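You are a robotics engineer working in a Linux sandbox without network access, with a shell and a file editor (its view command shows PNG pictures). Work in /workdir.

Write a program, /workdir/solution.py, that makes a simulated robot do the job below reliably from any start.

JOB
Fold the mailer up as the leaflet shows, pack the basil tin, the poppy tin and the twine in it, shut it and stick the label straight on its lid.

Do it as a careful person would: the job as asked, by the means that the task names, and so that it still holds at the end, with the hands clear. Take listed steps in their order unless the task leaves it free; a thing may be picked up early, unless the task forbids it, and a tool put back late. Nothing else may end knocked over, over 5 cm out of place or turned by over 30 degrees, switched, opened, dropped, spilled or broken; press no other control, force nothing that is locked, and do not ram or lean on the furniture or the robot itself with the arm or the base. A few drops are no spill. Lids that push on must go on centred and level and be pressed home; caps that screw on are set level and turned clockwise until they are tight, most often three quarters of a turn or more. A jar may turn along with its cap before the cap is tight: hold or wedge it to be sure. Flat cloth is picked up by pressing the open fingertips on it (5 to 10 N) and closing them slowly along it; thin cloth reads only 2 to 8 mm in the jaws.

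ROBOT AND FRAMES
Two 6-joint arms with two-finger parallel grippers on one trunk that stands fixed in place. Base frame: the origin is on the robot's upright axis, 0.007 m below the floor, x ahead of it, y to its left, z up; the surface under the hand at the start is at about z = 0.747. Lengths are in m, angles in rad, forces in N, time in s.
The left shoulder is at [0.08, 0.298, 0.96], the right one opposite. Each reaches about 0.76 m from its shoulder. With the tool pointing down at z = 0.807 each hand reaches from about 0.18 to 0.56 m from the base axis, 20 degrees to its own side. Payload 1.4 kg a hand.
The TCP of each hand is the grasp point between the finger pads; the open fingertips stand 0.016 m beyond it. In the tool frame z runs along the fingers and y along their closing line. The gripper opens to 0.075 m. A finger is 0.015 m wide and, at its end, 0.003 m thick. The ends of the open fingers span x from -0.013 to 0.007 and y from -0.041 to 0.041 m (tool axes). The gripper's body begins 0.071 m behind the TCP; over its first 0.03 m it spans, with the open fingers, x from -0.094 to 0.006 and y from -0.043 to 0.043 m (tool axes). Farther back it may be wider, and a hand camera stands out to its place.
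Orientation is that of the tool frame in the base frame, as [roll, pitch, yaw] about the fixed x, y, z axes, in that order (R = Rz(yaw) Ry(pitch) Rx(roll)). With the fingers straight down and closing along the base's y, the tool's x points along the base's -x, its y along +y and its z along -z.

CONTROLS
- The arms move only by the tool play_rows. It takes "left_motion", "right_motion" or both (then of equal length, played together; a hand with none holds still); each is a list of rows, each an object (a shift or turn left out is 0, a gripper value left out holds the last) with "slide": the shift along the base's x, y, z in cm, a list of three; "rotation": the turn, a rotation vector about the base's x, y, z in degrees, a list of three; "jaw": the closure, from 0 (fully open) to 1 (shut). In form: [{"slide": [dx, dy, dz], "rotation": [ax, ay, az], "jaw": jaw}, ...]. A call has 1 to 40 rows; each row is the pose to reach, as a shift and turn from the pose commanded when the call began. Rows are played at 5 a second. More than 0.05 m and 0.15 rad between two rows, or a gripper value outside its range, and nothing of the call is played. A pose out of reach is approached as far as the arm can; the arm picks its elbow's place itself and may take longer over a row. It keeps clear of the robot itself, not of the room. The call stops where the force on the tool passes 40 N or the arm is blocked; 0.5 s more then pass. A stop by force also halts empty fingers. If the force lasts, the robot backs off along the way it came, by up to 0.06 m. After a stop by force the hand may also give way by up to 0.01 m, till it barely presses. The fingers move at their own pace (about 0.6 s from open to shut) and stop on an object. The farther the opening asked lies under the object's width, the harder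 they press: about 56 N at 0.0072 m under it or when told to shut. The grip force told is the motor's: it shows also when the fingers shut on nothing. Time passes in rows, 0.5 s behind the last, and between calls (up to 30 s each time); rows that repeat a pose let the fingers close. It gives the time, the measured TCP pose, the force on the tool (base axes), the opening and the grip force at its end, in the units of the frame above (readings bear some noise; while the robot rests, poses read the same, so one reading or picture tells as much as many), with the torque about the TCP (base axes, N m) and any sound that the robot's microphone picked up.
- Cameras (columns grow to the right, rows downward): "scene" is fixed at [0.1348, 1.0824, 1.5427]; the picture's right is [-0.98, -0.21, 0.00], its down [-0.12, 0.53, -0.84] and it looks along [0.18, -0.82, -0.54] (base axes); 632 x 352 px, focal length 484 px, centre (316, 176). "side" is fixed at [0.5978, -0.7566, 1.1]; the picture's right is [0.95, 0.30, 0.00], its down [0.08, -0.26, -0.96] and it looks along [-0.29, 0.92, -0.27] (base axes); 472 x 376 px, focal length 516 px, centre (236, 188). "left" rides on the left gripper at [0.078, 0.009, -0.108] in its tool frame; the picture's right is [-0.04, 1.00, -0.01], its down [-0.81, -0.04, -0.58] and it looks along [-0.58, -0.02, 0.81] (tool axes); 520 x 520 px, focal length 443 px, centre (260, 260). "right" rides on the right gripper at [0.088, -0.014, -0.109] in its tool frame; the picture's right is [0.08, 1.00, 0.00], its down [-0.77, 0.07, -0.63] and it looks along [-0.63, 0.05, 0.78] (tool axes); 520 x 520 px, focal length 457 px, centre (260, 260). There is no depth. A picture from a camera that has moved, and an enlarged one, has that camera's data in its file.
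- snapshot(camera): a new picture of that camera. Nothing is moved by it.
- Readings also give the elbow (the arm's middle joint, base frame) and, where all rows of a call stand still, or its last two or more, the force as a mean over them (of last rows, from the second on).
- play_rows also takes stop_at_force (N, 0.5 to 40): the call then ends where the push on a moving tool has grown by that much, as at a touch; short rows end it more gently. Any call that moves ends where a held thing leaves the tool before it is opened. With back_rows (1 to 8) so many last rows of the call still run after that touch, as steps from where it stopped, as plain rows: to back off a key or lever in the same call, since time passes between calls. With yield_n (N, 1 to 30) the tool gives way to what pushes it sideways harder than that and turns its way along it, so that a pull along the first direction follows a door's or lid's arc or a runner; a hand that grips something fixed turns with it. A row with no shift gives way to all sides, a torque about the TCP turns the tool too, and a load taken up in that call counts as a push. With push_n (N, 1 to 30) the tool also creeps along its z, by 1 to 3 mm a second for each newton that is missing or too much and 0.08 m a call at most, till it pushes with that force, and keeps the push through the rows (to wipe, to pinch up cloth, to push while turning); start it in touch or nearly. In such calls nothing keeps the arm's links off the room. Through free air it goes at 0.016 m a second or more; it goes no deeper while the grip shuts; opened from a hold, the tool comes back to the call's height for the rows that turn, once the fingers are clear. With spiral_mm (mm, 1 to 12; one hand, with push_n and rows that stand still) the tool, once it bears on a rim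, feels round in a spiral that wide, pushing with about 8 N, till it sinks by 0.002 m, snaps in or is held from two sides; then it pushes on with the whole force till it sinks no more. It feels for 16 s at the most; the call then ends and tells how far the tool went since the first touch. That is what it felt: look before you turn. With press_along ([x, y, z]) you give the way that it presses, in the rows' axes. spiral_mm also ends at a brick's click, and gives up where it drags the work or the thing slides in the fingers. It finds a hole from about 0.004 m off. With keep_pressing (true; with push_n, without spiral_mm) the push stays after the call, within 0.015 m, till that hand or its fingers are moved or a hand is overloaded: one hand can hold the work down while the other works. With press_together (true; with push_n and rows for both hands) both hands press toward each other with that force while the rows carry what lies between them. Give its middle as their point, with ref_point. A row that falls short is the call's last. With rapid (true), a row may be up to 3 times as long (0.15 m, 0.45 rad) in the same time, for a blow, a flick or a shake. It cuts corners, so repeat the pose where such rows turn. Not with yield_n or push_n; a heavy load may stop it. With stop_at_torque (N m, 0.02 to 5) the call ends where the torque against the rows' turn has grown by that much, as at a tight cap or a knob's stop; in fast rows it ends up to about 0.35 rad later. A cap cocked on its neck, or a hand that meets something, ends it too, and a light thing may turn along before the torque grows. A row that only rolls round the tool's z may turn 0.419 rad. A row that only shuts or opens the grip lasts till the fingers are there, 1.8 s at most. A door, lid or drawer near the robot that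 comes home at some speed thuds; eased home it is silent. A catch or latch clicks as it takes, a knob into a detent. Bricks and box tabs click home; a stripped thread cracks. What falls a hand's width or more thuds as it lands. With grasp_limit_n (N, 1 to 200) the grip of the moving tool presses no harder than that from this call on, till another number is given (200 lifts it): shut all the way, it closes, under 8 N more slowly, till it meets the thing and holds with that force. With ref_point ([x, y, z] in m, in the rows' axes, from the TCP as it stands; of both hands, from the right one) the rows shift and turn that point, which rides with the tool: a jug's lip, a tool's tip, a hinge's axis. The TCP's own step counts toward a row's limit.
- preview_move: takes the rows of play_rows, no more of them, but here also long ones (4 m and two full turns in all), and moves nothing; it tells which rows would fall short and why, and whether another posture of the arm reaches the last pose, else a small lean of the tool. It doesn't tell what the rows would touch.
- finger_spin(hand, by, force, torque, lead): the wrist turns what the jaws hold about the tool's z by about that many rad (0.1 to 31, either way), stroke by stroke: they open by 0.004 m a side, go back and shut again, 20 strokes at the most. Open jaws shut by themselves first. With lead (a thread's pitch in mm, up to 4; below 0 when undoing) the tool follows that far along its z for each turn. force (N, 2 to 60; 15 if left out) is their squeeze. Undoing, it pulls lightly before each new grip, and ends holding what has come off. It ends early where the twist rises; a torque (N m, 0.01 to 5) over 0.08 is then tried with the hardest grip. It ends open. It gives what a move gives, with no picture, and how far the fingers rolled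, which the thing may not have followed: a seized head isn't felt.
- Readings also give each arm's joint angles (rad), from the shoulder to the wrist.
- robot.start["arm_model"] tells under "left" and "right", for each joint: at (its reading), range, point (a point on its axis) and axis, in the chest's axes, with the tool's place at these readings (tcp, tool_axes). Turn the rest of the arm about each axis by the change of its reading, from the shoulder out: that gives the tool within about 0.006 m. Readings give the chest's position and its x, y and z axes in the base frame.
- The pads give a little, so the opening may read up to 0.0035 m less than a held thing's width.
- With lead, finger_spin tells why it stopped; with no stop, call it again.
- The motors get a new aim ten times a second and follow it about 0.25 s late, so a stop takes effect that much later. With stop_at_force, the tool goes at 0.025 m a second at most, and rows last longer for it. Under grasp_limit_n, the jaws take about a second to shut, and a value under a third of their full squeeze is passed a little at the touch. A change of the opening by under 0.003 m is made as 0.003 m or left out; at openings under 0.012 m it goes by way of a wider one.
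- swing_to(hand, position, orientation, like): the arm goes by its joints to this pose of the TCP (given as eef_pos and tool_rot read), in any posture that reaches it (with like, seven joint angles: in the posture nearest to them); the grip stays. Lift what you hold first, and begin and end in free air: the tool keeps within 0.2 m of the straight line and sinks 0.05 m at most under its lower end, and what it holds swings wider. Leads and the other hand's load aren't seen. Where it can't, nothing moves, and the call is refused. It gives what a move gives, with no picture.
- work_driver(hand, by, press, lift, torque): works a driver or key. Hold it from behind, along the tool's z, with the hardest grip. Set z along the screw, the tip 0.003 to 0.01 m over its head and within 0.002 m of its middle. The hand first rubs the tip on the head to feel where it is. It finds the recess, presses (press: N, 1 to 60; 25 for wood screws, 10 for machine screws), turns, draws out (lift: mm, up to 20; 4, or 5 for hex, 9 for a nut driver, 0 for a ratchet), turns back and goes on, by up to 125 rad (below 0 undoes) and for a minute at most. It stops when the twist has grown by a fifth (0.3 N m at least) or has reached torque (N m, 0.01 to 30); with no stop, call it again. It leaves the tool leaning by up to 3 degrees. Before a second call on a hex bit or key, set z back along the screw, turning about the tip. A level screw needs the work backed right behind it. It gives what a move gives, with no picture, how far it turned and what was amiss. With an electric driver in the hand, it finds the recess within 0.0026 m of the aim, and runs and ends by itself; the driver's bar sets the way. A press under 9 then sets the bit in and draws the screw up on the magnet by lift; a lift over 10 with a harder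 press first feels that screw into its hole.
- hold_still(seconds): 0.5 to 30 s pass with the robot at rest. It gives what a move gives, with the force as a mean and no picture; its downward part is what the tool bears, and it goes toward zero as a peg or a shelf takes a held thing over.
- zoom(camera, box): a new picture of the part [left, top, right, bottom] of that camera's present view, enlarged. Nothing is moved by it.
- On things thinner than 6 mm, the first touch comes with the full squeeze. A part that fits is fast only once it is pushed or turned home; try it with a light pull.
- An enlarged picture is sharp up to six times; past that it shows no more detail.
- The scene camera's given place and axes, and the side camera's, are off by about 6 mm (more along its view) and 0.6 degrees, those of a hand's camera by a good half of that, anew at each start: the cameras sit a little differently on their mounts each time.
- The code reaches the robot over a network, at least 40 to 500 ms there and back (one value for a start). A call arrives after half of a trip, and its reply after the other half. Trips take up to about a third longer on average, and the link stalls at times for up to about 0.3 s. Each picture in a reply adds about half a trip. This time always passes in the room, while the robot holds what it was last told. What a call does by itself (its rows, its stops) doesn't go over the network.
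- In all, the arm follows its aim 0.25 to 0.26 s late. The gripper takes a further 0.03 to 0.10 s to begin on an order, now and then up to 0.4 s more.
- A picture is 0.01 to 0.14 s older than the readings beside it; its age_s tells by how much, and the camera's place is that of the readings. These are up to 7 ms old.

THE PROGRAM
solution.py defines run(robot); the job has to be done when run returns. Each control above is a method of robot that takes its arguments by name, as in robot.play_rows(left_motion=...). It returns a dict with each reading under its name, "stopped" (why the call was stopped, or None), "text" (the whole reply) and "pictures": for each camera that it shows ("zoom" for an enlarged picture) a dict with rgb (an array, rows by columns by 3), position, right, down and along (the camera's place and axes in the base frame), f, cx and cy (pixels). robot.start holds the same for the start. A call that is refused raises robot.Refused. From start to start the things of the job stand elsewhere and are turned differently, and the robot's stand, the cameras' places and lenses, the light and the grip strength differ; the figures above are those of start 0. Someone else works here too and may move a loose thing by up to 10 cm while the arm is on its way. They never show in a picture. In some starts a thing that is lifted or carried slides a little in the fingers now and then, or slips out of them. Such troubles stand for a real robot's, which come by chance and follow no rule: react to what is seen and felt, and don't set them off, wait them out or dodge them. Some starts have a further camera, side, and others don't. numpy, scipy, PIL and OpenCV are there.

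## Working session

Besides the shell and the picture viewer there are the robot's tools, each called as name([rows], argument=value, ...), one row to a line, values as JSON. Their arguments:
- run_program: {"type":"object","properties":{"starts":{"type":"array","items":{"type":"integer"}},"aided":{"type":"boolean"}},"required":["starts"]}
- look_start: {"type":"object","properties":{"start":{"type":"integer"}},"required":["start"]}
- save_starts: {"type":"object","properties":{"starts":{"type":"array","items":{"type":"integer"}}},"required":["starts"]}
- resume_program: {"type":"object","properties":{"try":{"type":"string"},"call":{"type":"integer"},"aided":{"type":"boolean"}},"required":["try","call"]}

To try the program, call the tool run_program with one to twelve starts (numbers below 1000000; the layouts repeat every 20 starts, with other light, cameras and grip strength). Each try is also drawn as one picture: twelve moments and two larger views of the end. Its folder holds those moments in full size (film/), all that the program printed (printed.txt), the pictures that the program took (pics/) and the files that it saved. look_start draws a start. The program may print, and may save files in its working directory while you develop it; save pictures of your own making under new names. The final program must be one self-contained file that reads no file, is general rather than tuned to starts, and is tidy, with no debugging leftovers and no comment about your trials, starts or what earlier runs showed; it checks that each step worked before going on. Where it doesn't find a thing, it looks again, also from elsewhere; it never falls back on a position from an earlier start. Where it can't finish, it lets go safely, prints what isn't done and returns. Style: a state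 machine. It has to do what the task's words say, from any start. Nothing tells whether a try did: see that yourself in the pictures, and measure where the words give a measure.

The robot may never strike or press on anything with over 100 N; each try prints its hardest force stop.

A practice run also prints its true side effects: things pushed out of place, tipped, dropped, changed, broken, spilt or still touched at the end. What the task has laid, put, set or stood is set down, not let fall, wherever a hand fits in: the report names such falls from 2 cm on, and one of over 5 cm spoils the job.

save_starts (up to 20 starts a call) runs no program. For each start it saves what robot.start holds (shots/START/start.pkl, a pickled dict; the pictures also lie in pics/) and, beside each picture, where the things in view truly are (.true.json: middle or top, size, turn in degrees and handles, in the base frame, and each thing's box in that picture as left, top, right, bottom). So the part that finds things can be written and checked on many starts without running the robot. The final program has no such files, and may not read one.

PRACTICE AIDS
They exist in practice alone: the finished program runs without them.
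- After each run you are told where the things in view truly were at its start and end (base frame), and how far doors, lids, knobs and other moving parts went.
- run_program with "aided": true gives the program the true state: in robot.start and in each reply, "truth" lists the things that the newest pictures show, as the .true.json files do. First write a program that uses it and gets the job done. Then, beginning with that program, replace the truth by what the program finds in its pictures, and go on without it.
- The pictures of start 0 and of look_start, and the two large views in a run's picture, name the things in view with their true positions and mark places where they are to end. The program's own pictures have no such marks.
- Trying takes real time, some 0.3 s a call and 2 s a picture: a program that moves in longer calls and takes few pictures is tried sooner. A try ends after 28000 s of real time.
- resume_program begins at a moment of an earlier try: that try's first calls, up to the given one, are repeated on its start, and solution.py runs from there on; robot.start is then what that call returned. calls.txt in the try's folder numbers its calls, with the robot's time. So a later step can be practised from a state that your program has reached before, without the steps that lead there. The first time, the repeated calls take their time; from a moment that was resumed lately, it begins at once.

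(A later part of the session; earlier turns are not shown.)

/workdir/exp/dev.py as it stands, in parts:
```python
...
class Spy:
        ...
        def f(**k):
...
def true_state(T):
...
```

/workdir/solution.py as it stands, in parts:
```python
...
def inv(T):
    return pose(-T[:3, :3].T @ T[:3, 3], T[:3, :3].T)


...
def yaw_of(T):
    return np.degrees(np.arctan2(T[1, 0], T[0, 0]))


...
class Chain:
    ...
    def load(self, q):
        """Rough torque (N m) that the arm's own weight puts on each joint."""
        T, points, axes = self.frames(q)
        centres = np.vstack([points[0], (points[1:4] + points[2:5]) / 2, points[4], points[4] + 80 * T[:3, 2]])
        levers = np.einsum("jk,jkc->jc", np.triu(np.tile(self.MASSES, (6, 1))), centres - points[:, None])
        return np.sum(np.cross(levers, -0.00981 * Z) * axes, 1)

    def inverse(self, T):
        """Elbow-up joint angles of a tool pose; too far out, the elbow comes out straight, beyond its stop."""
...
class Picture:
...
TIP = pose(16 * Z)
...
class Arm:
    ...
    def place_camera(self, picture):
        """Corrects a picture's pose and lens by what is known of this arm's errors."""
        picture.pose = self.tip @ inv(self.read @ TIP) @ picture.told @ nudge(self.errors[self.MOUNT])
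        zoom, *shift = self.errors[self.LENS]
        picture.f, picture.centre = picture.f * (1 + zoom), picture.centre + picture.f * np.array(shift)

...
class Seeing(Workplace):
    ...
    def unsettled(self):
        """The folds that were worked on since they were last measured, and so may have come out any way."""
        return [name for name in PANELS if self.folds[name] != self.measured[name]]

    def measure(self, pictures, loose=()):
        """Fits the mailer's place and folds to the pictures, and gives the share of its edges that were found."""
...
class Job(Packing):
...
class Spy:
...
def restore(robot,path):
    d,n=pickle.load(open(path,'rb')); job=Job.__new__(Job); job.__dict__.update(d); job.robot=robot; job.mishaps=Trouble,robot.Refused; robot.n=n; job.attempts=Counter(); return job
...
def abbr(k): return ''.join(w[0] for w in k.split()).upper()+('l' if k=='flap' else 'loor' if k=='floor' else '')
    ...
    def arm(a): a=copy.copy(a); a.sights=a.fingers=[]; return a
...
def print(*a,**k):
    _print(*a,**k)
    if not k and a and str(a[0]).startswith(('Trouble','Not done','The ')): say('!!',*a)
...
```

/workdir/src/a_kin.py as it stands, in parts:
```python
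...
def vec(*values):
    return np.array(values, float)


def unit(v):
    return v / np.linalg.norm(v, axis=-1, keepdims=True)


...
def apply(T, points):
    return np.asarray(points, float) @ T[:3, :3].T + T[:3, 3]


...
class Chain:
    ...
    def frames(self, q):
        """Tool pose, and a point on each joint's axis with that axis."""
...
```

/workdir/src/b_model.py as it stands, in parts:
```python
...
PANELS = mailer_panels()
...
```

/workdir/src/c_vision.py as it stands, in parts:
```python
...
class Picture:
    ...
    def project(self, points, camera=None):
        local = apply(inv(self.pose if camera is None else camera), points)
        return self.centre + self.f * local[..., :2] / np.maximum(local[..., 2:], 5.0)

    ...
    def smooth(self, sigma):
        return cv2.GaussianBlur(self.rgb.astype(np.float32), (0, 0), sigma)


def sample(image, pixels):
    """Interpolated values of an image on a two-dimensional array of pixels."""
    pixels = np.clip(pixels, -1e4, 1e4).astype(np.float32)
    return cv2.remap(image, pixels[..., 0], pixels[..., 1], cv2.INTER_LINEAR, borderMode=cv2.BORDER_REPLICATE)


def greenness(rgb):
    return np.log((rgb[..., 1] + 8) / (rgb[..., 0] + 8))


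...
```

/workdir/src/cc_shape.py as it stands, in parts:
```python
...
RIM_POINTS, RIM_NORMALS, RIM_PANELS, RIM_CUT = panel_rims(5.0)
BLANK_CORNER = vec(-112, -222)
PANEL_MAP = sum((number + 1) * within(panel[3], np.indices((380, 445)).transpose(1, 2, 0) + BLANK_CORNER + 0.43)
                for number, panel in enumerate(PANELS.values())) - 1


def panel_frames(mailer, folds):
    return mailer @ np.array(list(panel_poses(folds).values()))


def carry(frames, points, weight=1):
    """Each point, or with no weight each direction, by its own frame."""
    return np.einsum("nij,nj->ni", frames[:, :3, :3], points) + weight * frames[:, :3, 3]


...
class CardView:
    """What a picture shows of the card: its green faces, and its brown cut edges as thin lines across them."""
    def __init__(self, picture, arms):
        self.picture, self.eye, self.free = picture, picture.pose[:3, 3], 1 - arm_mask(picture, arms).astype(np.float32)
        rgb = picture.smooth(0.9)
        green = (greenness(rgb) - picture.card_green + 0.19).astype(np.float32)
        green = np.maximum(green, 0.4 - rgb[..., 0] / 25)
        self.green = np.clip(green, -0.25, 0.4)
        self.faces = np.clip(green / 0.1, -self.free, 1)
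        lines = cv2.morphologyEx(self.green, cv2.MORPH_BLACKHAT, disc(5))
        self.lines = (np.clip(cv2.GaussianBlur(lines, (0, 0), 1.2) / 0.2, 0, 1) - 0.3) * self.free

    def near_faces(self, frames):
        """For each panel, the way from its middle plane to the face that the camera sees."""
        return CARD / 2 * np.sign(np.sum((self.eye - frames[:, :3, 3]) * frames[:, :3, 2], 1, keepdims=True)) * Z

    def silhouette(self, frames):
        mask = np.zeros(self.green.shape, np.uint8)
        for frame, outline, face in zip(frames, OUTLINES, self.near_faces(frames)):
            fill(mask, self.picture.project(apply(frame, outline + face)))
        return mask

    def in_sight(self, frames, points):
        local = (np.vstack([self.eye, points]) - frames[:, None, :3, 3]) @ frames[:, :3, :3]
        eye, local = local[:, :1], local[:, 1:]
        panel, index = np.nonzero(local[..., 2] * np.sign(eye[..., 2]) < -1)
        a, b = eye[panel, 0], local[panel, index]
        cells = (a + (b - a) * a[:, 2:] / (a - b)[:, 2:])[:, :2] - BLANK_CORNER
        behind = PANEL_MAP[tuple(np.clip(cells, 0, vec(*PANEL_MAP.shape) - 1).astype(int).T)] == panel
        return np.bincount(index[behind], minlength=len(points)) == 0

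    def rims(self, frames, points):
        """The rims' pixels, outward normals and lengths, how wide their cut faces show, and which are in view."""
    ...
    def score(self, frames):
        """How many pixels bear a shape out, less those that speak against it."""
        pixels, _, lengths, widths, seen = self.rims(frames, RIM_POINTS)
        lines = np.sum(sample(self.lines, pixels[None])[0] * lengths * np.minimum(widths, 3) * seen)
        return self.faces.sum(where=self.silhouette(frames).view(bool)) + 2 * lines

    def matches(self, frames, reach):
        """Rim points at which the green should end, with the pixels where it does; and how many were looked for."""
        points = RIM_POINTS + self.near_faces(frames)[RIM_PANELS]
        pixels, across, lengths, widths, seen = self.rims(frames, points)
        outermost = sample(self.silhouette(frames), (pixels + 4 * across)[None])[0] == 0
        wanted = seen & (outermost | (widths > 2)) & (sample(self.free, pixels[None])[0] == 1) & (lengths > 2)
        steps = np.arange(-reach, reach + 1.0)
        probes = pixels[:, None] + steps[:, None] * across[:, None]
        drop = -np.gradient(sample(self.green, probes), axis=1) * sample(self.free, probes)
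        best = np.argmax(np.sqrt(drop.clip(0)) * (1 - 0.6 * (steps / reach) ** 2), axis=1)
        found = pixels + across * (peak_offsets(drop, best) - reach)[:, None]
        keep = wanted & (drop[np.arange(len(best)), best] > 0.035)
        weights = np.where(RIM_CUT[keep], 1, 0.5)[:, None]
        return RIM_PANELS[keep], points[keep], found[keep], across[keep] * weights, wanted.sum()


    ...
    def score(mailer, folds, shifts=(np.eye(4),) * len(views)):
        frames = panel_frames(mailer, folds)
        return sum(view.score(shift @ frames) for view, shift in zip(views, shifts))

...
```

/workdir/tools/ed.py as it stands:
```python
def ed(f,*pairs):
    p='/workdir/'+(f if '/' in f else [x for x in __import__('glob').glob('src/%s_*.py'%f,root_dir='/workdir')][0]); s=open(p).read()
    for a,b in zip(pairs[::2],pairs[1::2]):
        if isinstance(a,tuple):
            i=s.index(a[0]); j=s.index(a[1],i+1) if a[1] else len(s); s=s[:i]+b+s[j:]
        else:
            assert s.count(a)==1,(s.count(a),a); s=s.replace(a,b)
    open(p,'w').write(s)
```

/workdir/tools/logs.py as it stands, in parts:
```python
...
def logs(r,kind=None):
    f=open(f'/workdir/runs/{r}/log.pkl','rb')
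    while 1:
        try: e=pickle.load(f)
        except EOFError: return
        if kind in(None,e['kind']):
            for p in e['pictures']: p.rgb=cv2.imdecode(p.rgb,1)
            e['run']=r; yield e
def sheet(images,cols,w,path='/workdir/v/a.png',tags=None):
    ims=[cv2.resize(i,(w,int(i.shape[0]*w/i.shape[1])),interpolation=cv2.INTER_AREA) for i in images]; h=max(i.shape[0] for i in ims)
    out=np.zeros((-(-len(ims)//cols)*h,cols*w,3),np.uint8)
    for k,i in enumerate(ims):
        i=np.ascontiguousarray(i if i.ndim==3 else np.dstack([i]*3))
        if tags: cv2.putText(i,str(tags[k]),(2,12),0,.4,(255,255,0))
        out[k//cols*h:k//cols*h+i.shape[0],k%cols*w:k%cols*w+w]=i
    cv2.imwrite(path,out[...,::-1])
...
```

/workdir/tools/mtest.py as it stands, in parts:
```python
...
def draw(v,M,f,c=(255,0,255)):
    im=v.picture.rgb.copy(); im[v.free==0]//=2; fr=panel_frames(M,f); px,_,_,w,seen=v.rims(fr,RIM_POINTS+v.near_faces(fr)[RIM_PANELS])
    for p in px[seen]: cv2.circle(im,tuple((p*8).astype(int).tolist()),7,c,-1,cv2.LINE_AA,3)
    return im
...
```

```bash
cd /workdir; cat tools/logs.py; cat tools/mtest.py; cat tools/load.py; cat > /tmp/r.py <<'EOF'
import json,sys
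exec(open('solution.py').read())
from PIL import Image
class R: Refused=KeyError; n=0; truth=[]
job=restore(R(),'runs/085_start207/state_360_LEFT_EARS.pkl')
Job.fitted=lambda *a:None
def pic(n,arm):
    b=f'runs/084_start207/pics/{n}_{arm.side}'; d=json.load(open(b+'.json')); d['rgb']=np.array(Image.open(b+'.png').convert('RGB'))
    p=Picture(d,job.card_green[arm.side]); arm.read=p.told@inv(arm.mount)@inv(TIP); arm.q=arm.chain.inverse(arm.read); arm.place_camera(p); return p
def show(n,s): print(n,'%.2f'%s,job.mailer[:3,3].round(),'%.1f'%yaw_of(job.mailer),{abbr(k):round(v) for k,v in job.folds.items() if 'ear' in k or k in('front','back')})
show(0,0)
for n in (410,410): show(n,job.measure([pic(n,job.left),pic(n+1,job.right)],[]))
job.utmost['left back ear']=job.utmost['left front ear']=151
job.folds['left back ear']=80.6
for n in (440,461,482):
    job.folds['left front ear']=80.6
    show(n,job.measure([pic(n,job.left),pic(n+1,job.right)],job.unsettled()))
EOF
python3 /tmp/r.py
```

```text
exec(open('/workdir/tools/load.py').read()); exec(open('/workdir/exp/dev.py').read())
def logs(r,kind=None):
    f=open(f'/workdir/runs/{r}/log.pkl','rb')
    while 1:
        try: e=pickle.load(f)
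        except EOFError: return
        if kind in(None,e['kind']):
            for p in e['pictures']: p.rgb=cv2.imdecode(p.rgb,1)
            e['run']=r; yield e
def sheet(images,cols,w,path='/workdir/v/a.png',tags=None):
    ims=[cv2.resize(i,(w,int(i.shape[0]*w/i.shape[1])),interpolation=cv2.INTER_AREA) for i in images]; h=max(i.shape[0] for i in ims)
    out=np.zeros((-(-len(ims)//cols)*h,cols*w,3),np.uint8)
    for k,i in enumerate(ims):
        i=np.ascontiguousarray(i if i.ndim==3 else np.dstack([i]*3))
        if tags: cv2.putText(i,str(tags[k]),(2,12),0,.4,(255,255,0))
        out[k//cols*h:k//cols*h+i.shape[0],k%cols*w:k%cols*w+w]=i
    cv2.imwrite(path,out[...,::-1])
class R: Refused=KeyError
exec(open('/workdir/tools/logs.py').read())
def draw(v,M,f,c=(255,0,255)):
    im=v.picture.rgb.copy(); im[v.free==0]//=2; fr=panel_frames(M,f); px,_,_,w,seen=v.rims(fr,RIM_POINTS+v.near_faces(fr)[RIM_PANELS])
    for p in px[seen]: cv2.circle(im,tuple((p*8).astype(int).tolist()),7,c,-1,cv2.LINE_AA,3)
    return im
ims=[];tags=[]
def fitted(j,pictures,m,ff,share,loose):
    M,f=true_state(j.robot.truth); tilt=max([t['tilt'] for t in j.robot.truth if t['name']=='mailer']+[0]); f['floor']=tilt
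    d=np.eye(4) if M is None or tilt>5 else inv(j.tie@M)@m
    bad=' '.join(f'{abbr(k)}={ff[k]:.0f}/{v:.0f}' for k,v in f.items() if abs(ff[k]-v)>(6 if k in('front','back','floor') else 30 if k.endswith(('top','inner')) or k=='lid' and v>85 else 12))
    j.count+=1
    if bad or share<.6 or np.abs(d[:2,3]).max()>6.5 or only: _print(r[4:],j.step,j.n,'%.2f(%.2f)'%(share,j.fit[2]),d[:2,3].round(),round(yaw_of(d),1),bad,flush=True)
    if only: ims.extend(draw(CardView(p,j.arms),m,ff) for p in pictures); tags.extend([r[9:]+':%d'%j.n]*len(pictures))
Job.fitted=fitted
for r in sys.argv[1:]:
    r,*only=r.split(':'); j=Job.__new__(Job); j.robot=R(); j.count=0; t0=time.time()
    mine=dict.fromkeys(PANELS,0.); j.utmost=dict(mine); last=own=None
    for e in logs(r,'measure'):
        j.__dict__.update(e); j.robot.n=e['n']; j.robot.truth=e['truth']
        if 'fixed' not in e: j.fixed=set()
        j.folds={k:v if v!=e['measured'][k] or k in j.fixed else mine[k] for k,v in e['folds'].items()}; j.measured={k:j.folds[k] if k in j.fixed else mine[k] for k in mine}
        if last is not None and np.allclose(last,e['mailer']): j.mailer=own
        loose=e['loose'] if isinstance(e.get('loose'),(list,tuple,dict)) else j.unsettled()
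        if only and str(e['n']) not in only:
            j.utmost.update({name: max(j.utmost[name], j.folds[name]) for name in j.unsettled()}); j.mailer,j.folds=e['fit'][:2]
        else: j.measure(e['pictures'],loose)
        mine=dict(j.folds); own=j.mailer; last=e['fit'][0] if e['fit'][2]>.4 else e['mailer']
    _print(r,j.count,'fits %.0f s'%(time.time()-t0),flush=True)
if ims: sheet(ims,min(4,len(ims)),400,tags=tags)
import glob,sys,pickle,json,os
sys.path.insert(0,'/workdir/tools')
for f in sorted(glob.glob('/workdir/src/*.py')): exec(compile(open(f).read(),f,'exec'))
from plot import plot,grid
from mont import mont
np.set_printoptions(precision=2,suppress=True,linewidth=200)
def rd(r,h): return pose(np.array(r[h+'_eef_pos'])*1000,Rotation.from_euler('xyz',r[h+'_tool_rot']).as_matrix())
TN={'front wall':'front','back wall':'back','lid':'lid'}
for s in('left','right'): TN.update({s+' front ear':s+' front ear',s+' back ear':s+' back ear',s+' outer wall':s+' outer',s+' wall top':s+' top',s+' inner wall':s+' inner',s+' lid wing':s+' wing'})
def true_flat(truth):
    C={'mailer':(0,0),'mailer front wall':(-81.3,0),'mailer back wall':(81.7,0),'mailer lid':(161.5,0)}
    for n,s in(('left',1),('right',-1)):
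        for k,v in{'front ear':(-80.2,123.5),'back ear':(80.1,123.5),'inner wall':(0,192.2),'outer wall':(0,131),'wall top':(0,161.9),'lid wing':(162.2,112.1)}.items(): C[f'mailer {n} {k}']=(v[0],s*v[1])
    A=np.array([C[t['name']] for t in truth if t['name'] in C]); B=1000*np.array([t['centre'] for t in truth if t['name'] in C])
    a=(A-A.mean(0))@[1,1j]; b=(B-B.mean(0))[:,:2]@[1,1j]; R=rotvec(np.angle((b*a.conj()).sum())*Z)
    return pose(B.mean(0)-R@np.r_[A.mean(0),0],R)
def loadpic(f):
    p=json.load(open(f[:-4]+'.json')); p['rgb']=cv2.imread(f)[:,:,::-1].copy(); return Picture(p)
0 0.00 [369. -16. 742.] 2.9 {'F': 91, 'B': 65, 'LFE': -42, 'LBE': -2, 'RFE': 75, 'RBE': 80}
410 0.86 [368. -14. 742.] 2.9 {'F': 88, 'B': 64, 'LFE': -39, 'LBE': -2, 'RFE': 75, 'RBE': 82}
410 0.86 [368. -14. 742.] 2.9 {'F': 88, 'B': 64, 'LFE': -39, 'LBE': -2, 'RFE': 75, 'RBE': 82}
440 0.80 [368. -14. 742.] 2.8 {'F': 88, 'B': 63, 'LFE': 79, 'LBE': 83, 'RFE': 76, 'RBE': 82}
461 0.80 [369. -14. 742.] 2.9 {'F': 88, 'B': 63, 'LFE': 80, 'LBE': 83, 'RFE': 75, 'RBE': 82}
482 0.80 [369. -14. 742.] 2.9 {'F': 88, 'B': 63, 'LFE': 80, 'LBE': 83, 'RFE': 75, 'RBE': 82}
```

```bash
cd /workdir; cat >> /tmp/r.py <<'EOF'
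ims=[]
for n,a in((440,job.left),(441,job.right)):
    p=pic(n,a); v=CardView(p,job.arms); print(p.card_green)
    ims+=[np.clip(255*(p.rgb/255.)**.55,0,255).astype(np.uint8),np.dstack([(127+127*v.faces).astype(np.uint8)]*3),np.dstack([(80+170*v.lines).astype(np.uint8)]*3)]
    print([(d,round(v.score(panel_frames(job.mailer,{**job.folds,'left front ear':d}))-v.score(panel_frames(job.mailer,job.folds)))) for d in range(-48,120,8)])
    if n==440: print(p.smooth(1)[125:170:8,160:200:8].round().astype(int).tolist())
cv2.imwrite('v/a.png',np.vstack([np.hstack(ims[:3]),np.hstack(ims[3:])])[...,::-1])
EOF
python3 /tmp/r.py | tail -5
```

```text
0.3492884
[(-48, -956), (-40, -636), (-32, -518), (-24, -521), (-16, -370), (-8, -44), (0, 0), (8, 17), (16, -28), (24, 40), (32, 35), (40, 41), (48, 58), (56, 26), (64, -5), (72, -3), (80, 0), (88, 4), (96, 13), (104, 22), (112, 23)]
[[[30, 34, 14], [36, 29, 14], [45, 30, 17], [59, 40, 25], [61, 44, 30]], [[33, 38, 16], [28, 32, 14], [31, 29, 13], [41, 28, 16], [44, 29, 18]], [[132, 108, 72], [30, 36, 14], [26, 31, 13], [23, 25, 9], [52, 37, 24]], [[204, 158, 112], [161, 133, 92], [30, 35, 15], [24, 30, 12], [17, 22, 8]], [[202, 155, 111], [192, 148, 104], [158, 130, 92], [30, 35, 16], [24, 31, 13]], [[208, 157, 112], [202, 155, 110], [196, 153, 113], [141, 114, 77], [25, 31, 13]]]
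0.31314683
[(-48, 371), (-40, 511), (-32, 450), (-24, 284), (-16, 133), (-8, 19), (0, 1), (8, 26), (16, 19), (24, 15), (32, 12), (40, 10), (48, 8), (56, 6), (64, 3), (72, 2), (80, 0), (88, -2), (96, -3), (104, -6), (112, -15)]
```

View /workdir/v/a.png

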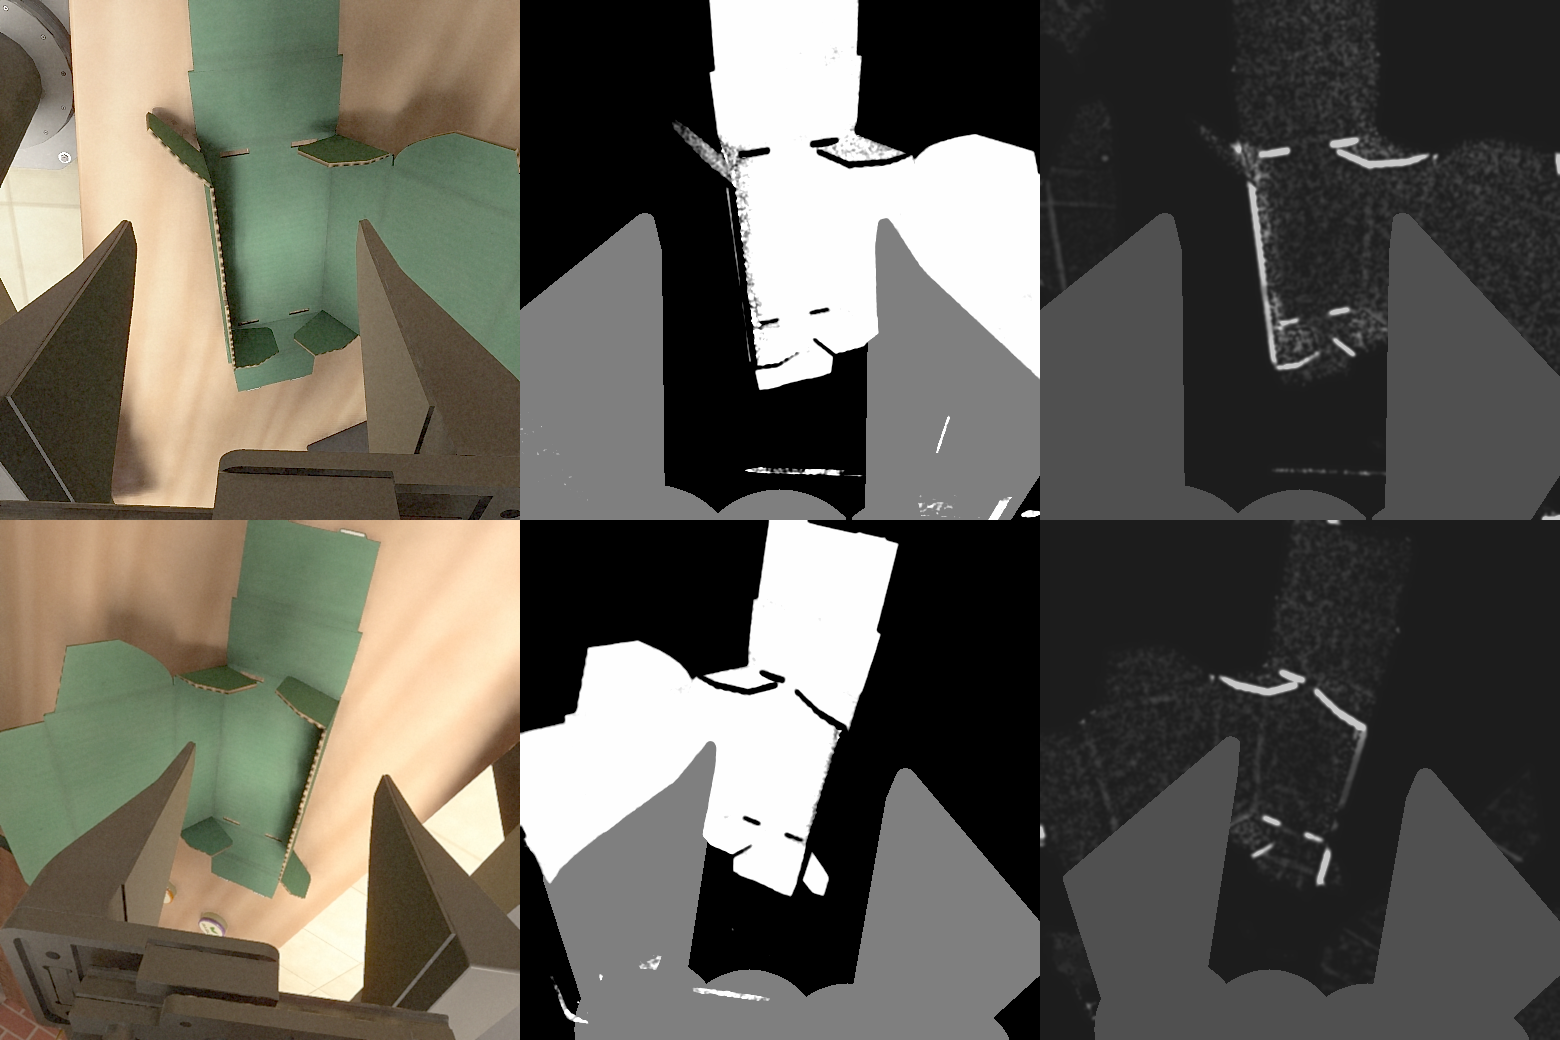

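```bash
cd /workdir; L=$(ls -d runs/08[1235]_*/log.pkl | cut -d/ -f2 | tr '\n' ' '); echo $L; A=$(echo $L | tr ' ' '\n' | awk 'NR%2'); B=$(echo $L | tr ' ' '\n' | awk 'NR%2==0'); echo $A > /tmp/A; echo $B > /tmp/B; export OMP_NUM_THREADS=1; (timeout 560 python3 tools/mtest.py $A > /tmp/m0a.txt 2>&1 &  timeout 560 python3 tools/mtest.py $B > /tmp/m0b.txt 2>&1; wait); cat /tmp/m0a.txt /tmp/m0b.txt | wc -l; grep -c fits /tmp/m0?.txt
```

```text
081_start121 081_start122 081_start123 081_start126 081_start128 081_start130 081_start132 081_start133 081_start134 081_start135 081_start136 081_start137 082_start121 083_start123 085_start203 085_start205 085_start206 085_start207 085_start210 085_start211
72
/tmp/m0a.txt:10
/tmp/m0b.txt:10
```

```bash
cd /workdir; python3 - <<'EOF'
exec(open('tools/ed.py').read())
ed('cc', "        green = np.maximum(green, 0.4 - rgb[..., 0] / 25)\n",
"""        # Faces in the shade are lit by the table, which turns them olive.
        olive = greenness(rgb[..., ::-1])
        green += 0.5 * np.clip(olive - np.average(olive, weights=(green > 0.1) + 1e-6), 0, 0.3) * (rgb[..., 0] < 70)
        green = np.maximum(green, 0.4 - rgb[..., 0] / 25)
""")
EOF
export OMP_NUM_THREADS=1; (timeout 560 python3 tools/mtest.py $(cat /tmp/A) > /tmp/m1a.txt 2>&1 &  timeout 560 python3 tools/mtest.py $(cat /tmp/B) > /tmp/m1b.txt 2>&1; wait); cat /tmp/m0?.txt | grep -v fits | sed 's/start//' | cut -c1-90; echo; cat /tmp/m1?.txt | grep -v fits| sed 's/start//' | cut -c1-90; ./mk "pass"; python3 /tmp/r.py | head -6
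```

```text
121 SHUT 715 0.91(0.91) [ 2. -1.] -0.1 Fl=55/41
121 SHUT 725 0.83(0.83) [ 2. -1.] 0.6 Fl=56/41
121 SHUT 735 0.89(0.89) [ 1. -1.] 0.1 Fl=56/41
123 WING 713 0.91(0.91) [-1.  3.] -0.4 RW=112/26
123 FLAP 723 0.89(0.89) [-2.  3.] 0.2 RW=114/26
123 FLAP 748 0.82(0.82) [-2.  2.] -0.3 RW=117/26
123 SHUT 775 0.80(0.80) [-1.  2.] -0.1 RW=117/-19
123 SHUT 796 0.82(0.82) [0. 1.] -0.2 RW=117/-19
123 SHUT 816 0.82(0.82) [0. 2.] -0.2 RW=117/-20
123 HOME 832 0.72(0.72) [3. 3.] -0.2 RW=117/-26
123 LABEL 856 0.51(0.51) [1. 3.] -0.6 RW=117/-26
123 LABEL 863 0.59(0.59) [1. 4.] -0.6 RW=117/-26
123 LABEL 882 0.73(0.73) [4. 2.] -0.4 RW=117/-26
123 RUB 898 0.72(0.72) [5. 2.] -0.2 RW=117/-26
132 LABEL 788 0.49(0.49) [-30.   2.] -2.0 Fl=72/88
132 LABEL 795 0.88(0.88) [2. 0.] -0.1 Fl=72/88
132 LABEL 802 0.98(0.98) [1. 2.] -0.2 Fl=72/88
134 LEFT_SIDE 466 0.82(0.82) [ 6. -1.] -0.6 LFE=75/90 LI=23/104
134 LEFT_SIDE 524 0.80(0.80) [ 8. -2.] -1.1 
134 SHUT 745 0.79(0.79) [ 8. -1.] 0.1 
134 HOME 761 0.78(0.78) [ 8. -0.] -0.0 
134 LABEL 783 0.33(0.33) [-23.   2.] -3.7 
134 LABEL 807 0.72(0.72) [ 7. -1.] 0.2 
134 RUB 823 0.71(0.71) [ 8. -1.] 0.0 
136 RIGHT_SIDE 490 0.77(0.77) [1. 3.] 0.1 RI=18/51 RT=90/57
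203 SQUARE 140 0.86(0.86) [-4.  2.] 0.2 B=-6/-0
203 SQUARE 150 0.83(0.83) [-4.  3.] 0.2 B=-8/-0
203 SQUARE 160 0.84(0.84) [-4.  3.] 0.3 B=-8/-0
206 LEFT_SIDE 406 0.88(0.88) [ 2. -3.] 0.2 LI=30/65 LT=86/54
206 LEFT_SIDE 412 0.79(0.79) [ 4. -2.] -0.8 LI=28/63 LT=84/52
206 LEFT_SIDE 422 0.86(0.86) [ 2. -4.] 0.3 LI=29/63 LT=84/52
206 SHUT 671 0.78(0.78) [ 7. -3.] -0.1 
206 HOME 687 0.77(0.77) [ 7. -2.] -0.1 
206 LABEL 710 0.22(0.22) [-13.   1.] -10.5 
122 LABEL 752 0.30(0.30) [-55.  11.] -20.5 
126 LEFT_SIDE 464 0.88(0.88) [ 2. -2.] -0.5 LFE=77/90 LI=75/106
126 LEFT_SIDE 474 0.92(0.92) [ 2. -2.] -0.2 LT=42/72
126 LABEL 855 0.80(0.80) [-1. -1.] -0.9 Fl=75/88
126 LABEL 862 0.99(0.99) [ 1. -3.] -0.8 Fl=75/88
123 BASIL 509 0.55(0.83) [-1.  3.] -0.3 LW=0/16
123 POPPY 539 0.55(0.84) [-2.  3.] -0.3 LW=0/16
123 TWINE 571 0.57(0.85) [-2.  3.] -0.2 LW=0/16
123 WING 579 0.86(0.87) [-0.  3.] -1.2 LW=-3/16
123 WING 597 0.72(0.76) [5. 2.] 0.6 LW=0/16
123 WING 605 0.84(0.87) [-1.  2.] -1.0 LW=3/16
207 LEFT_SIDE 400 0.84(0.84) [2. 0.] -0.1 F=94/87
207 BASIL 509 0.78(0.78) [9. 3.] -0.2 
207 POPPY 541 0.77(0.77) [8. 2.] -0.0 
207 TWINE 574 0.77(0.77) [9. 2.] -0.1 
207 WING 601 0.79(0.79) [9. 2.] 0.1 
211 WING 592 0.75(0.75) [ 9. -0.] 0.1 
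211 HOME 692 0.78(0.78) [8. 0.] 0.2 

121 SHUT 715 0.92(0.91) [ 2. -1.] -0.1 Fl=55/41
121 SHUT 725 0.84(0.83) [ 2. -1.] 0.5 Fl=55/41
121 SHUT 735 0.90(0.89) [ 1. -1.] 0.1 Fl=55/41
123 LEFT_EARS 395 0.74(0.77) [-0.  2.] -0.2 F=93/86
123 LEFT_SIDE 405 0.88(0.89) [-1.  2.] 0.2 F=96/86
123 WING 713 0.91(0.91) [-1.  2.] -0.4 RW=116/26
123 FLAP 723 0.89(0.89) [-2.  3.] 0.2 RW=117/26
123 FLAP 748 0.83(0.82) [-2.  2.] -0.3 RW=119/26
123 SHUT 775 0.77(0.80) [1. 2.] -0.4 RW=119/-19
123 SHUT 796 0.82(0.82) [-0.  1.] -0.1 RW=119/-19
123 SHUT 816 0.80(0.82) [0. 1.] -0.1 RW=119/-20
123 HOME 832 0.68(0.72) [3. 3.] 0.1 RW=119/-26
123 LABEL 856 0.50(0.51) [1. 3.] -0.5 RW=119/-26
123 LABEL 863 0.59(0.59) [1. 4.] -0.6 RW=119/-26
123 LABEL 882 0.65(0.73) [1. 2.] -0.3 RW=119/-26
123 RUB 898 0.72(0.72) [2. 2.] -0.2 RW=119/-26
132 LABEL 788 0.50(0.49) [-29.   2.] -2.0 
134 LEFT_EARS 369 0.86(0.84) [ 3. -1.] 0.2 F=91/84
134 LEFT_EARS 379 0.86(0.85) [ 3. -0.] 0.2 F=91/84
134 LEFT_EARS 407 0.89(0.85) [ 3. -1.] 0.2 F=93/84
134 LEFT_SIDE 417 0.86(0.97) [2. 0.] 0.3 F=92/84
134 LEFT_SIDE 466 0.82(0.82) [ 6. -1.] -0.5 LFE=73/90 LI=10/104
134 LEFT_SIDE 524 0.82(0.80) [ 7. -2.] -1.0 
136 RIGHT_SIDE 490 0.77(0.77) [1. 3.] -0.2 RI=102/51 RT=10/57
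203 SQUARE 140 0.86(0.86) [-4.  2.] 0.2 B=-6/-0
203 SQUARE 150 0.83(0.83) [-4.  3.] 0.2 B=-8/-0
203 SQUARE 160 0.83(0.84) [-4.  3.] 0.3 B=-8/-0
206 LEFT_SIDE 406 0.87(0.88) [ 2. -3.] 0.2 LI=30/65 LT=85/54
206 LEFT_SIDE 412 0.87(0.79) [ 3. -2.] -0.5 LI=29/63 LT=84/52
206 LEFT_SIDE 422 0.87(0.86) [ 2. -3.] 0.2 LI=29/63 LT=84/52
206 SHUT 671 0.79(0.78) [ 7. -3.] 0.0 
206 HOME 687 0.76(0.77) [ 7. -2.] 0.1 
206 LABEL 710 0.20(0.22) [-14.   1.] -10.8 
126 LEFT_SIDE 464 0.88(0.88) [ 2. -2.] -0.5 LFE=77/90
126 LABEL 855 0.80(0.80) [-1. -1.] -0.9 Fl=75/88
126 LABEL 862 0.99(0.99) [ 1. -3.] -0.8 Fl=75/88
137 LEFT_EARS 413 0.86(0.84) [ 3. -2.] -0.0 F=92/84
137 LEFT_SIDE 423 0.84(0.95) [ 1. -1.] 0.1 F=94/84
137 LEFT_SIDE 429 0.80(0.88) [ 2. -2.] 0.4 F=93/84
123 BASIL 509 0.56(0.83) [-1.  3.] -0.3 LW=0/16
123 POPPY 539 0.56(0.84) [-2.  3.] -0.2 LW=0/16
123 TWINE 571 0.58(0.85) [-2.  3.] -0.2 LW=0/16
123 WING 579 0.87(0.87) [-0.  3.] -1.2 LW=-2/16
123 WING 597 0.71(0.76) [5. 2.] 0.6 LW=0/16
123 WING 605 0.82(0.87) [-1.  2.] -0.6 LW=3/16
207 LEFT_SIDE 400 0.66(0.84) [ 2. 18.] -0.2 
207 LEFT_SIDE 437 0.81(0.81) [7. 0.] -1.1 
207 BASIL 509 0.78(0.78) [9. 3.] -0.2 
207 POPPY 541 0.78(0.77) [8. 2.] 0.1 
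207 TWINE 574 0.78(0.77) [9. 2.] -0.1 
207 WING 601 0.78(0.79) [9. 2.] 0.2 
211 WING 592 0.77(0.75) [ 8. -0.] 0.1 
211 HOME 692 0.78(0.78) [8. 0.] 0.2 
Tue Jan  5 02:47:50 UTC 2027
0 0.00 [369. -16. 742.] 2.9 {'F': 91, 'B': 65, 'LFE': -42, 'LBE': -2, 'RFE': 75, 'RBE': 80}
410 0.86 [368. -14. 742.] 2.9 {'F': 88, 'B': 64, 'LFE': -40, 'LBE': -2, 'RFE': 76, 'RBE': 82}
410 0.86 [368. -14. 742.] 2.9 {'F': 88, 'B': 63, 'LFE': -40, 'LBE': -2, 'RFE': 76, 'RBE': 82}
440 0.84 [368. -14. 742.] 2.9 {'F': 88, 'B': 63, 'LFE': -40, 'LBE': 83, 'RFE': 76, 'RBE': 82}
461 0.84 [369. -14. 742.] 2.9 {'F': 88, 'B': 63, 'LFE': -40, 'LBE': 83, 'RFE': 76, 'RBE': 82}
482 0.84 [369. -14. 742.] 2.9 {'F': 88, 'B': 63, 'LFE': -40, 'LBE': 83, 'RFE': 76, 'RBE': 82}
```

```bash
cd /workdir; cat > /tmp/v.py <<'EOF'
import sys
args=sys.argv[1:]; sys.argv=sys.argv[:1]
exec(open('/workdir/tools/mtest.py').read())
ims=[]
for a in args:
    r,n=a.split(':')
    for e in logs(r,'measure'):
        if e['n']==int(n):
            for p in e['pictures'][:2]:
                v=CardView(p,e['arms']); m,f,_=e['fit']; im=draw(v,m,f); im=(255*(im/255.)**.6).astype(np.uint8)
                ims+=[im[60:460,60:460],np.dstack([(127+127*v.faces).astype(np.uint8)]*3)[60:460,60:460]]
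                P=apply(panel_frames(e['tie']@true_state(e['truth'])[0],f)[1],np.array([[-80,0,-1.5],[-80,50,-1.5],[-80,-50,-1.5]])); px=p.project(P)
                print(a,'%.2f'%p.card_green,sample(p.smooth(1),px[None])[0].round().tolist(),'F %.1f'%f['front'],apply(inv(m),v.eye).round())
sheet(ims,4,400)
EOF
python3 /tmp/v.py 085_start207:509 085_start211:592 081_start134:407
```

```text
085_start207:509 0.35 [[178.0, 140.0, 98.0], [188.0, 152.0, 110.0], [191.0, 154.0, 110.0]] F 88.3 [-78. 245. 302.]
085_start207:509 0.31 [[132.0, 111.0, 70.0], [122.0, 103.0, 64.0], [127.0, 105.0, 64.0]] F 88.3 [ -89. -245.  308.]
085_start211:592 0.32 [[97.0, 96.0, 50.0], [96.0, 93.0, 48.0], [96.0, 90.0, 46.0]] F 88.2 [-91. 242. 297.]
085_start211:592 0.39 [[171.0, 146.0, 98.0], [157.0, 133.0, 85.0], [153.0, 130.0, 85.0]] F 88.2 [ -76. -257.  306.]
081_start134:407 0.35 [[100.0, 79.0, 43.0], [124.0, 98.0, 56.0], [103.0, 81.0, 45.0]] F 87.5 [-87. 248. 306.]
081_start134:407 0.32 [[92.0, 69.0, 38.0], [93.0, 67.0, 37.0], [95.0, 72.0, 41.0]] F 87.5 [ -86. -247.  305.]
```

View /workdir/v/a.png

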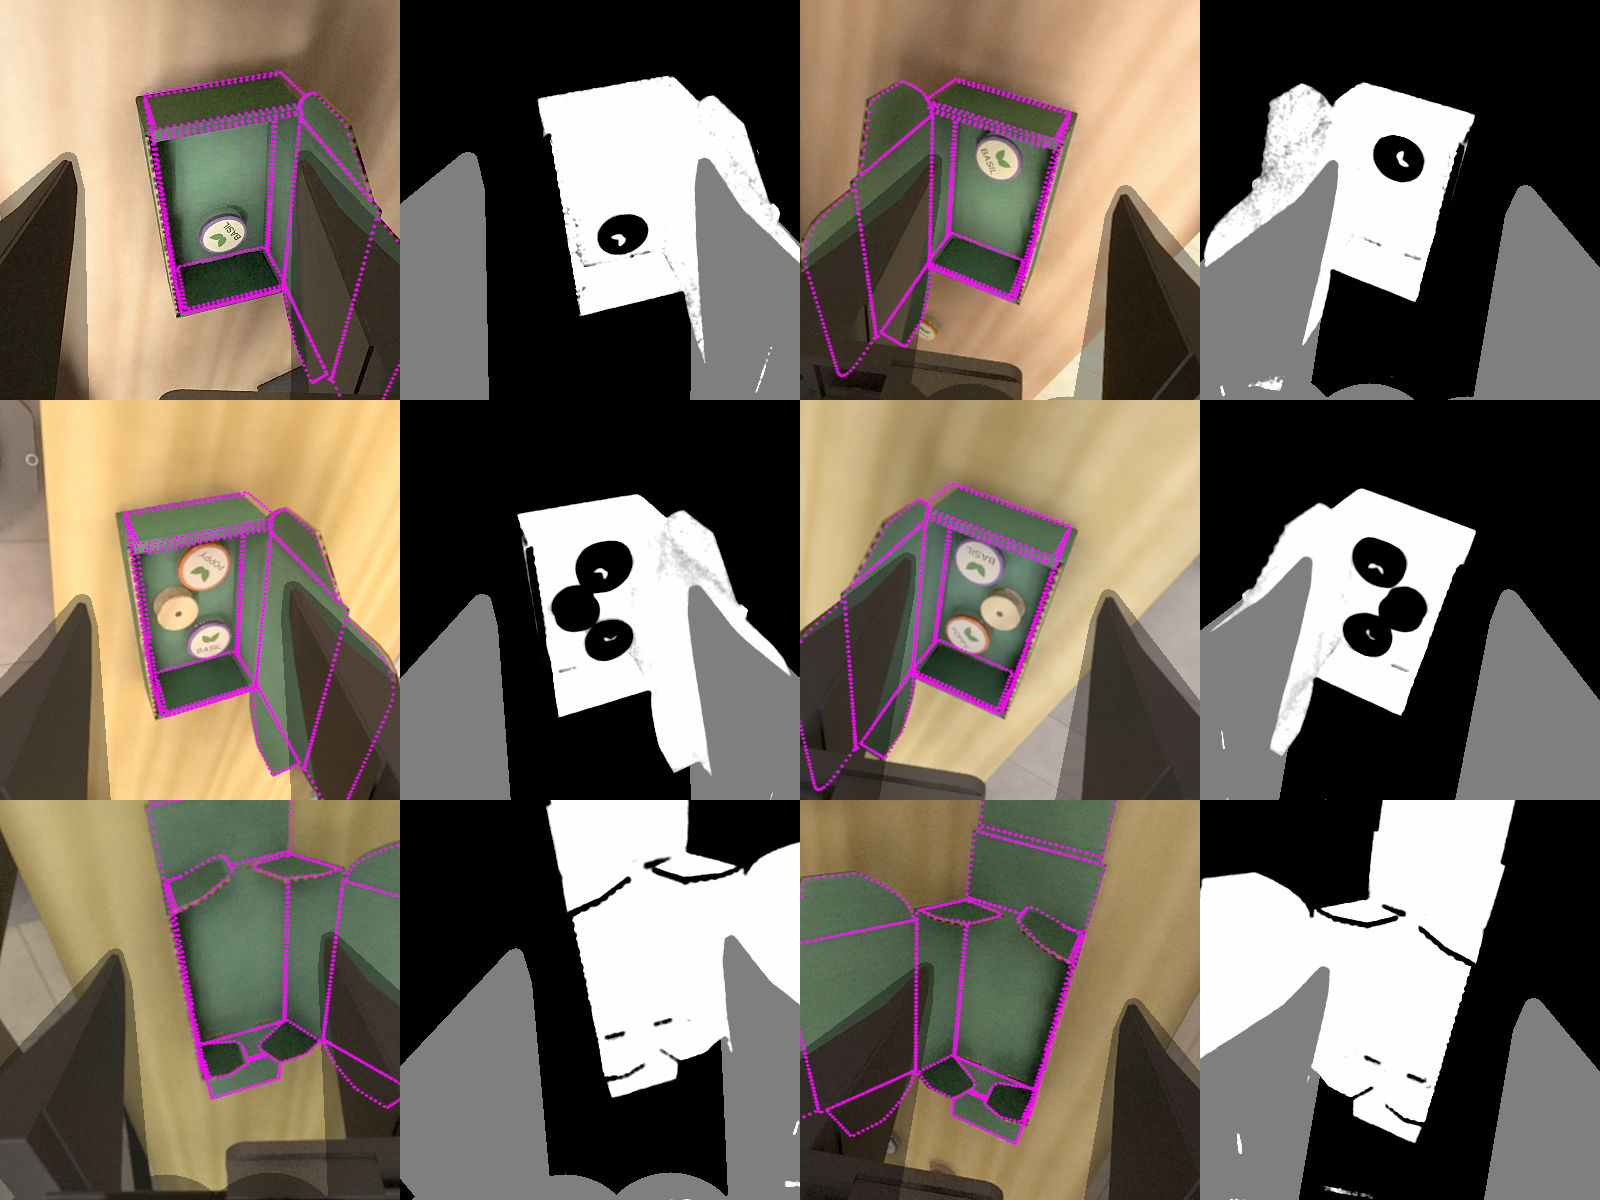

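```bash
cd /workdir; python3 - <<'EOF'
s=open('tools/mtest.py').read()
s=s.replace("    j.count+=1\n","    j.count+=1\n    if M is not None and tilt<=5 and share>.55: open(os.environ.get('OUT','/tmp/stat'),'a').write('%s %s %d %.1f %.1f %.2f %.1f %.2f\\n'%(r,j.step,j.n,*d[:2,3],yaw_of(d),ff['front']-f.get('front',np.nan),share))\n")
open('tools/mtest.py','w').write(s)
EOF
cat > tools/reg.sh <<'EOF'
export OMP_NUM_THREADS=1 OUT=/tmp/stat_$1; rm -f $OUT
(timeout 570 python3 tools/mtest.py $(cat /tmp/A) > /tmp/m$1a.txt 2>&1 &  timeout 570 python3 tools/mtest.py $(cat /tmp/B) > /tmp/m$1b.txt 2>&1; wait)
python3 - <<E
import numpy as np
L=[l.split() for l in open('$OUT')]
for g in ('SQUARE LIFT','FRONT BACK RIGHT_EARS LEFT_EARS','LEFT_SIDE RIGHT_SIDE','BASIL POPPY TWINE WING FLAP','SHUT HOME LABEL RUB'):
    a=np.array([l[3:] for l in L if l[1] in g.split()],float); print(g[:12].ljust(12),len(a),'mean',np.nanmean(a,0).round(2),'sd',np.nanstd(a,0).round(2),'max',np.nanmax(abs(a),0))
E
cat /tmp/m$1?.txt | grep -v fits | wc -l
EOF
cp src/cc_shape.py /tmp/cc_olive.py; cp old/v6/cc_shape.py /tmp/cc_v6.py; python3 - <<'EOF'
s=open('/workdir/src/cc_shape.py').read()
a=s.index("        # Faces in the shade"); b=s.index("        green = np.maximum(green, 0.4")
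open('/workdir/src/cc_shape.py','w').write(s[:a]+s[b:])
EOF
cp src/cc_shape.py /tmp/cc_base.py; bash tools/reg.sh 0
python3 - <<'EOF'
exec(open('tools/ed.py').read())
ed('cc', "        self.faces = np.clip(green / 0.1, -self.free, 1)\n",
"""        # Faces in the shade are lit by the table, which turns them olive.
        olive = greenness(rgb[..., ::-1])
        olive = np.clip(olive - np.average(olive, weights=(green > 0.1) + 1e-6), 0, 0.3) * (rgb[..., 0] < 70)
        self.faces = np.clip((green + olive / 2) / 0.1, -self.free, 1).astype(np.float32)
""",
"enumerate(PANELS.values())) - 1\n", """enumerate(PANELS.values())) - 1


def panel_at(points):
    \"\"\"The numbers of the panels in which points of the flat blank lie, or -1.\"\"\"
    return PANEL_MAP[tuple(np.clip(points[:, :2] - BLANK_CORNER, 0, vec(*PANEL_MAP.shape) - 1).astype(int).T)]
""",
("        cells = (a +", "== panel\n"), "        behind = panel_at(a + (b - a) * a[:, 2:] / (a - b)[:, 2:]) == panel\n",
("        points = RIM_POINTS + self.near_faces(frames)[RIM_PANELS]\n","(lengths > 2)\n"),
"""        faces = self.near_faces(frames)[RIM_PANELS]
        pixels, across, lengths, widths, seen = self.rims(frames, RIM_POINTS + faces)
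        outermost = sample(self.silhouette(frames), (pixels + 4 * across)[None])[0] == 0
        wanted = seen & (outermost | (widths > 2)) & (sample(self.free, pixels[None])[0] == 1) & (lengths > 2)
        # A face that is seen edge-on mirrors the table, so it is the green behind its cut edge that counts.
        rays = unit(carry(frames[RIM_PANELS], RIM_POINTS) - self.eye)
        edge_on, beside = (np.abs(np.sum(rays * frames[panels, :3, 2], 1)) < 0.17
                           for panels in (RIM_PANELS, panel_at(RIM_POINTS + 3 * RIM_NORMALS)))
        wanted &= RIM_CUT | ~(edge_on | beside)
        side = np.where(edge_on & ~outermost, -1, 1)[:, None]
        points, across = RIM_POINTS + side * faces, side * across
        pixels = self.picture.project(carry(frames[RIM_PANELS], points))
""")
EOF
cat tools/ed.py; sed -n '/def in_sight/,/def rims/p;/def matches/,/^def refine/p' src/cc_shape.py
```

```text
SQUARE LIFT  105 mean [ 0.36 -0.17 -0.06 -1.43  0.98] sd [1.47 1.51 0.16 1.43 0.05] max [4.   3.9  0.36 5.7  1.  ]
FRONT BACK R 178 mean [ 1.43 -0.34  0.   -0.85  0.93] sd [1.27 1.23 0.15 1.5  0.08] max [3.8 3.2 0.4 4.9 1. ]
LEFT_SIDE RI 142 mean [ 1.31 -0.36 -0.11 -0.05  0.89] sd [1.76 1.44 0.41 1.22 0.06] max [7.8  3.6  1.17 7.2  0.99]
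BASIL POPPY  153 mean [ 0.97  0.18 -0.   -1.18  0.88] sd [1.96 1.53 0.3  0.07 0.07] max [9.1  3.3  1.2  1.7  0.96]
SHUT HOME LA 112 mean [ 1.99 -0.3  -0.1  -1.27  0.88] sd [2.2  1.51 0.27 0.36 0.08] max [8.3  3.7  0.88 2.3  0.99]
52
def ed(f,*pairs):
    p='/workdir/'+(f if '/' in f else [x for x in __import__('glob').glob('src/%s_*.py'%f,root_dir='/workdir')][0]); s=open(p).read()
    for a,b in zip(pairs[::2],pairs[1::2]):
        if isinstance(a,tuple):
            i=s.index(a[0]); j=s.index(a[1],i+1) if a[1] else len(s); s=s[:i]+b+s[j:]
        else:
            assert s.count(a)==1,(s.count(a),a); s=s.replace(a,b)
    open(p,'w').write(s)
    def in_sight(self, frames, points):
        local = (np.vstack([self.eye, points]) - frames[:, None, :3, 3]) @ frames[:, :3, :3]
        eye, local = local[:, :1], local[:, 1:]
        panel, index = np.nonzero(local[..., 2] * np.sign(eye[..., 2]) < -1)
        a, b = eye[panel, 0], local[panel, index]
        behind = panel_at(a + (b - a) * a[:, 2:] / (a - b)[:, 2:]) == panel
== panel
        return np.bincount(index[behind], minlength=len(points)) == 0

    def rims(self, frames, points):
    def matches(self, frames, reach):
        """Rim points at which the green should end, with the pixels where it does; and how many were looked for."""
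        faces = self.near_faces(frames)[RIM_PANELS]
        pixels, across, lengths, widths, seen = self.rims(frames, RIM_POINTS + faces)
        outermost = sample(self.silhouette(frames), (pixels + 4 * across)[None])[0] == 0
        wanted = seen & (outermost | (widths > 2)) & (sample(self.free, pixels[None])[0] == 1) & (lengths > 2)
        # A face that is seen edge-on mirrors the table, so it is the green behind its cut edge that counts.
        rays = unit(carry(frames[RIM_PANELS], RIM_POINTS) - self.eye)
        edge_on, beside = (np.abs(np.sum(rays * frames[panels, :3, 2], 1)) < 0.17
                           for panels in (RIM_PANELS, panel_at(RIM_POINTS + 3 * RIM_NORMALS)))
        wanted &= RIM_CUT | ~(edge_on | beside)
        side = np.where(edge_on & ~outermost, -1, 1)[:, None]
        points, across = RIM_POINTS + side * faces, side * across
        pixels = self.picture.project(carry(frames[RIM_PANELS], points))
(lengths > 2)
        steps = np.arange(-reach, reach + 1.0)
        probes = pixels[:, None] + steps[:, None] * across[:, None]
        drop = -np.gradient(sample(self.green, probes), axis=1) * sample(self.free, probes)
        best = np.argmax(np.sqrt(drop.clip(0)) * (1 - 0.6 * (steps / reach) ** 2), axis=1)
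        found = pixels + across * (peak_offsets(drop, best) - reach)[:, None]
        keep = wanted & (drop[np.arange(len(best)), best] > 0.035)
        weights = np.where(RIM_CUT[keep], 1, 0.5)[:, None]
        return RIM_PANELS[keep], points[keep], found[keep], across[keep] * weights, wanted.sum()


def refine_shape(views, mailer, folds, leeway, reaches):
```

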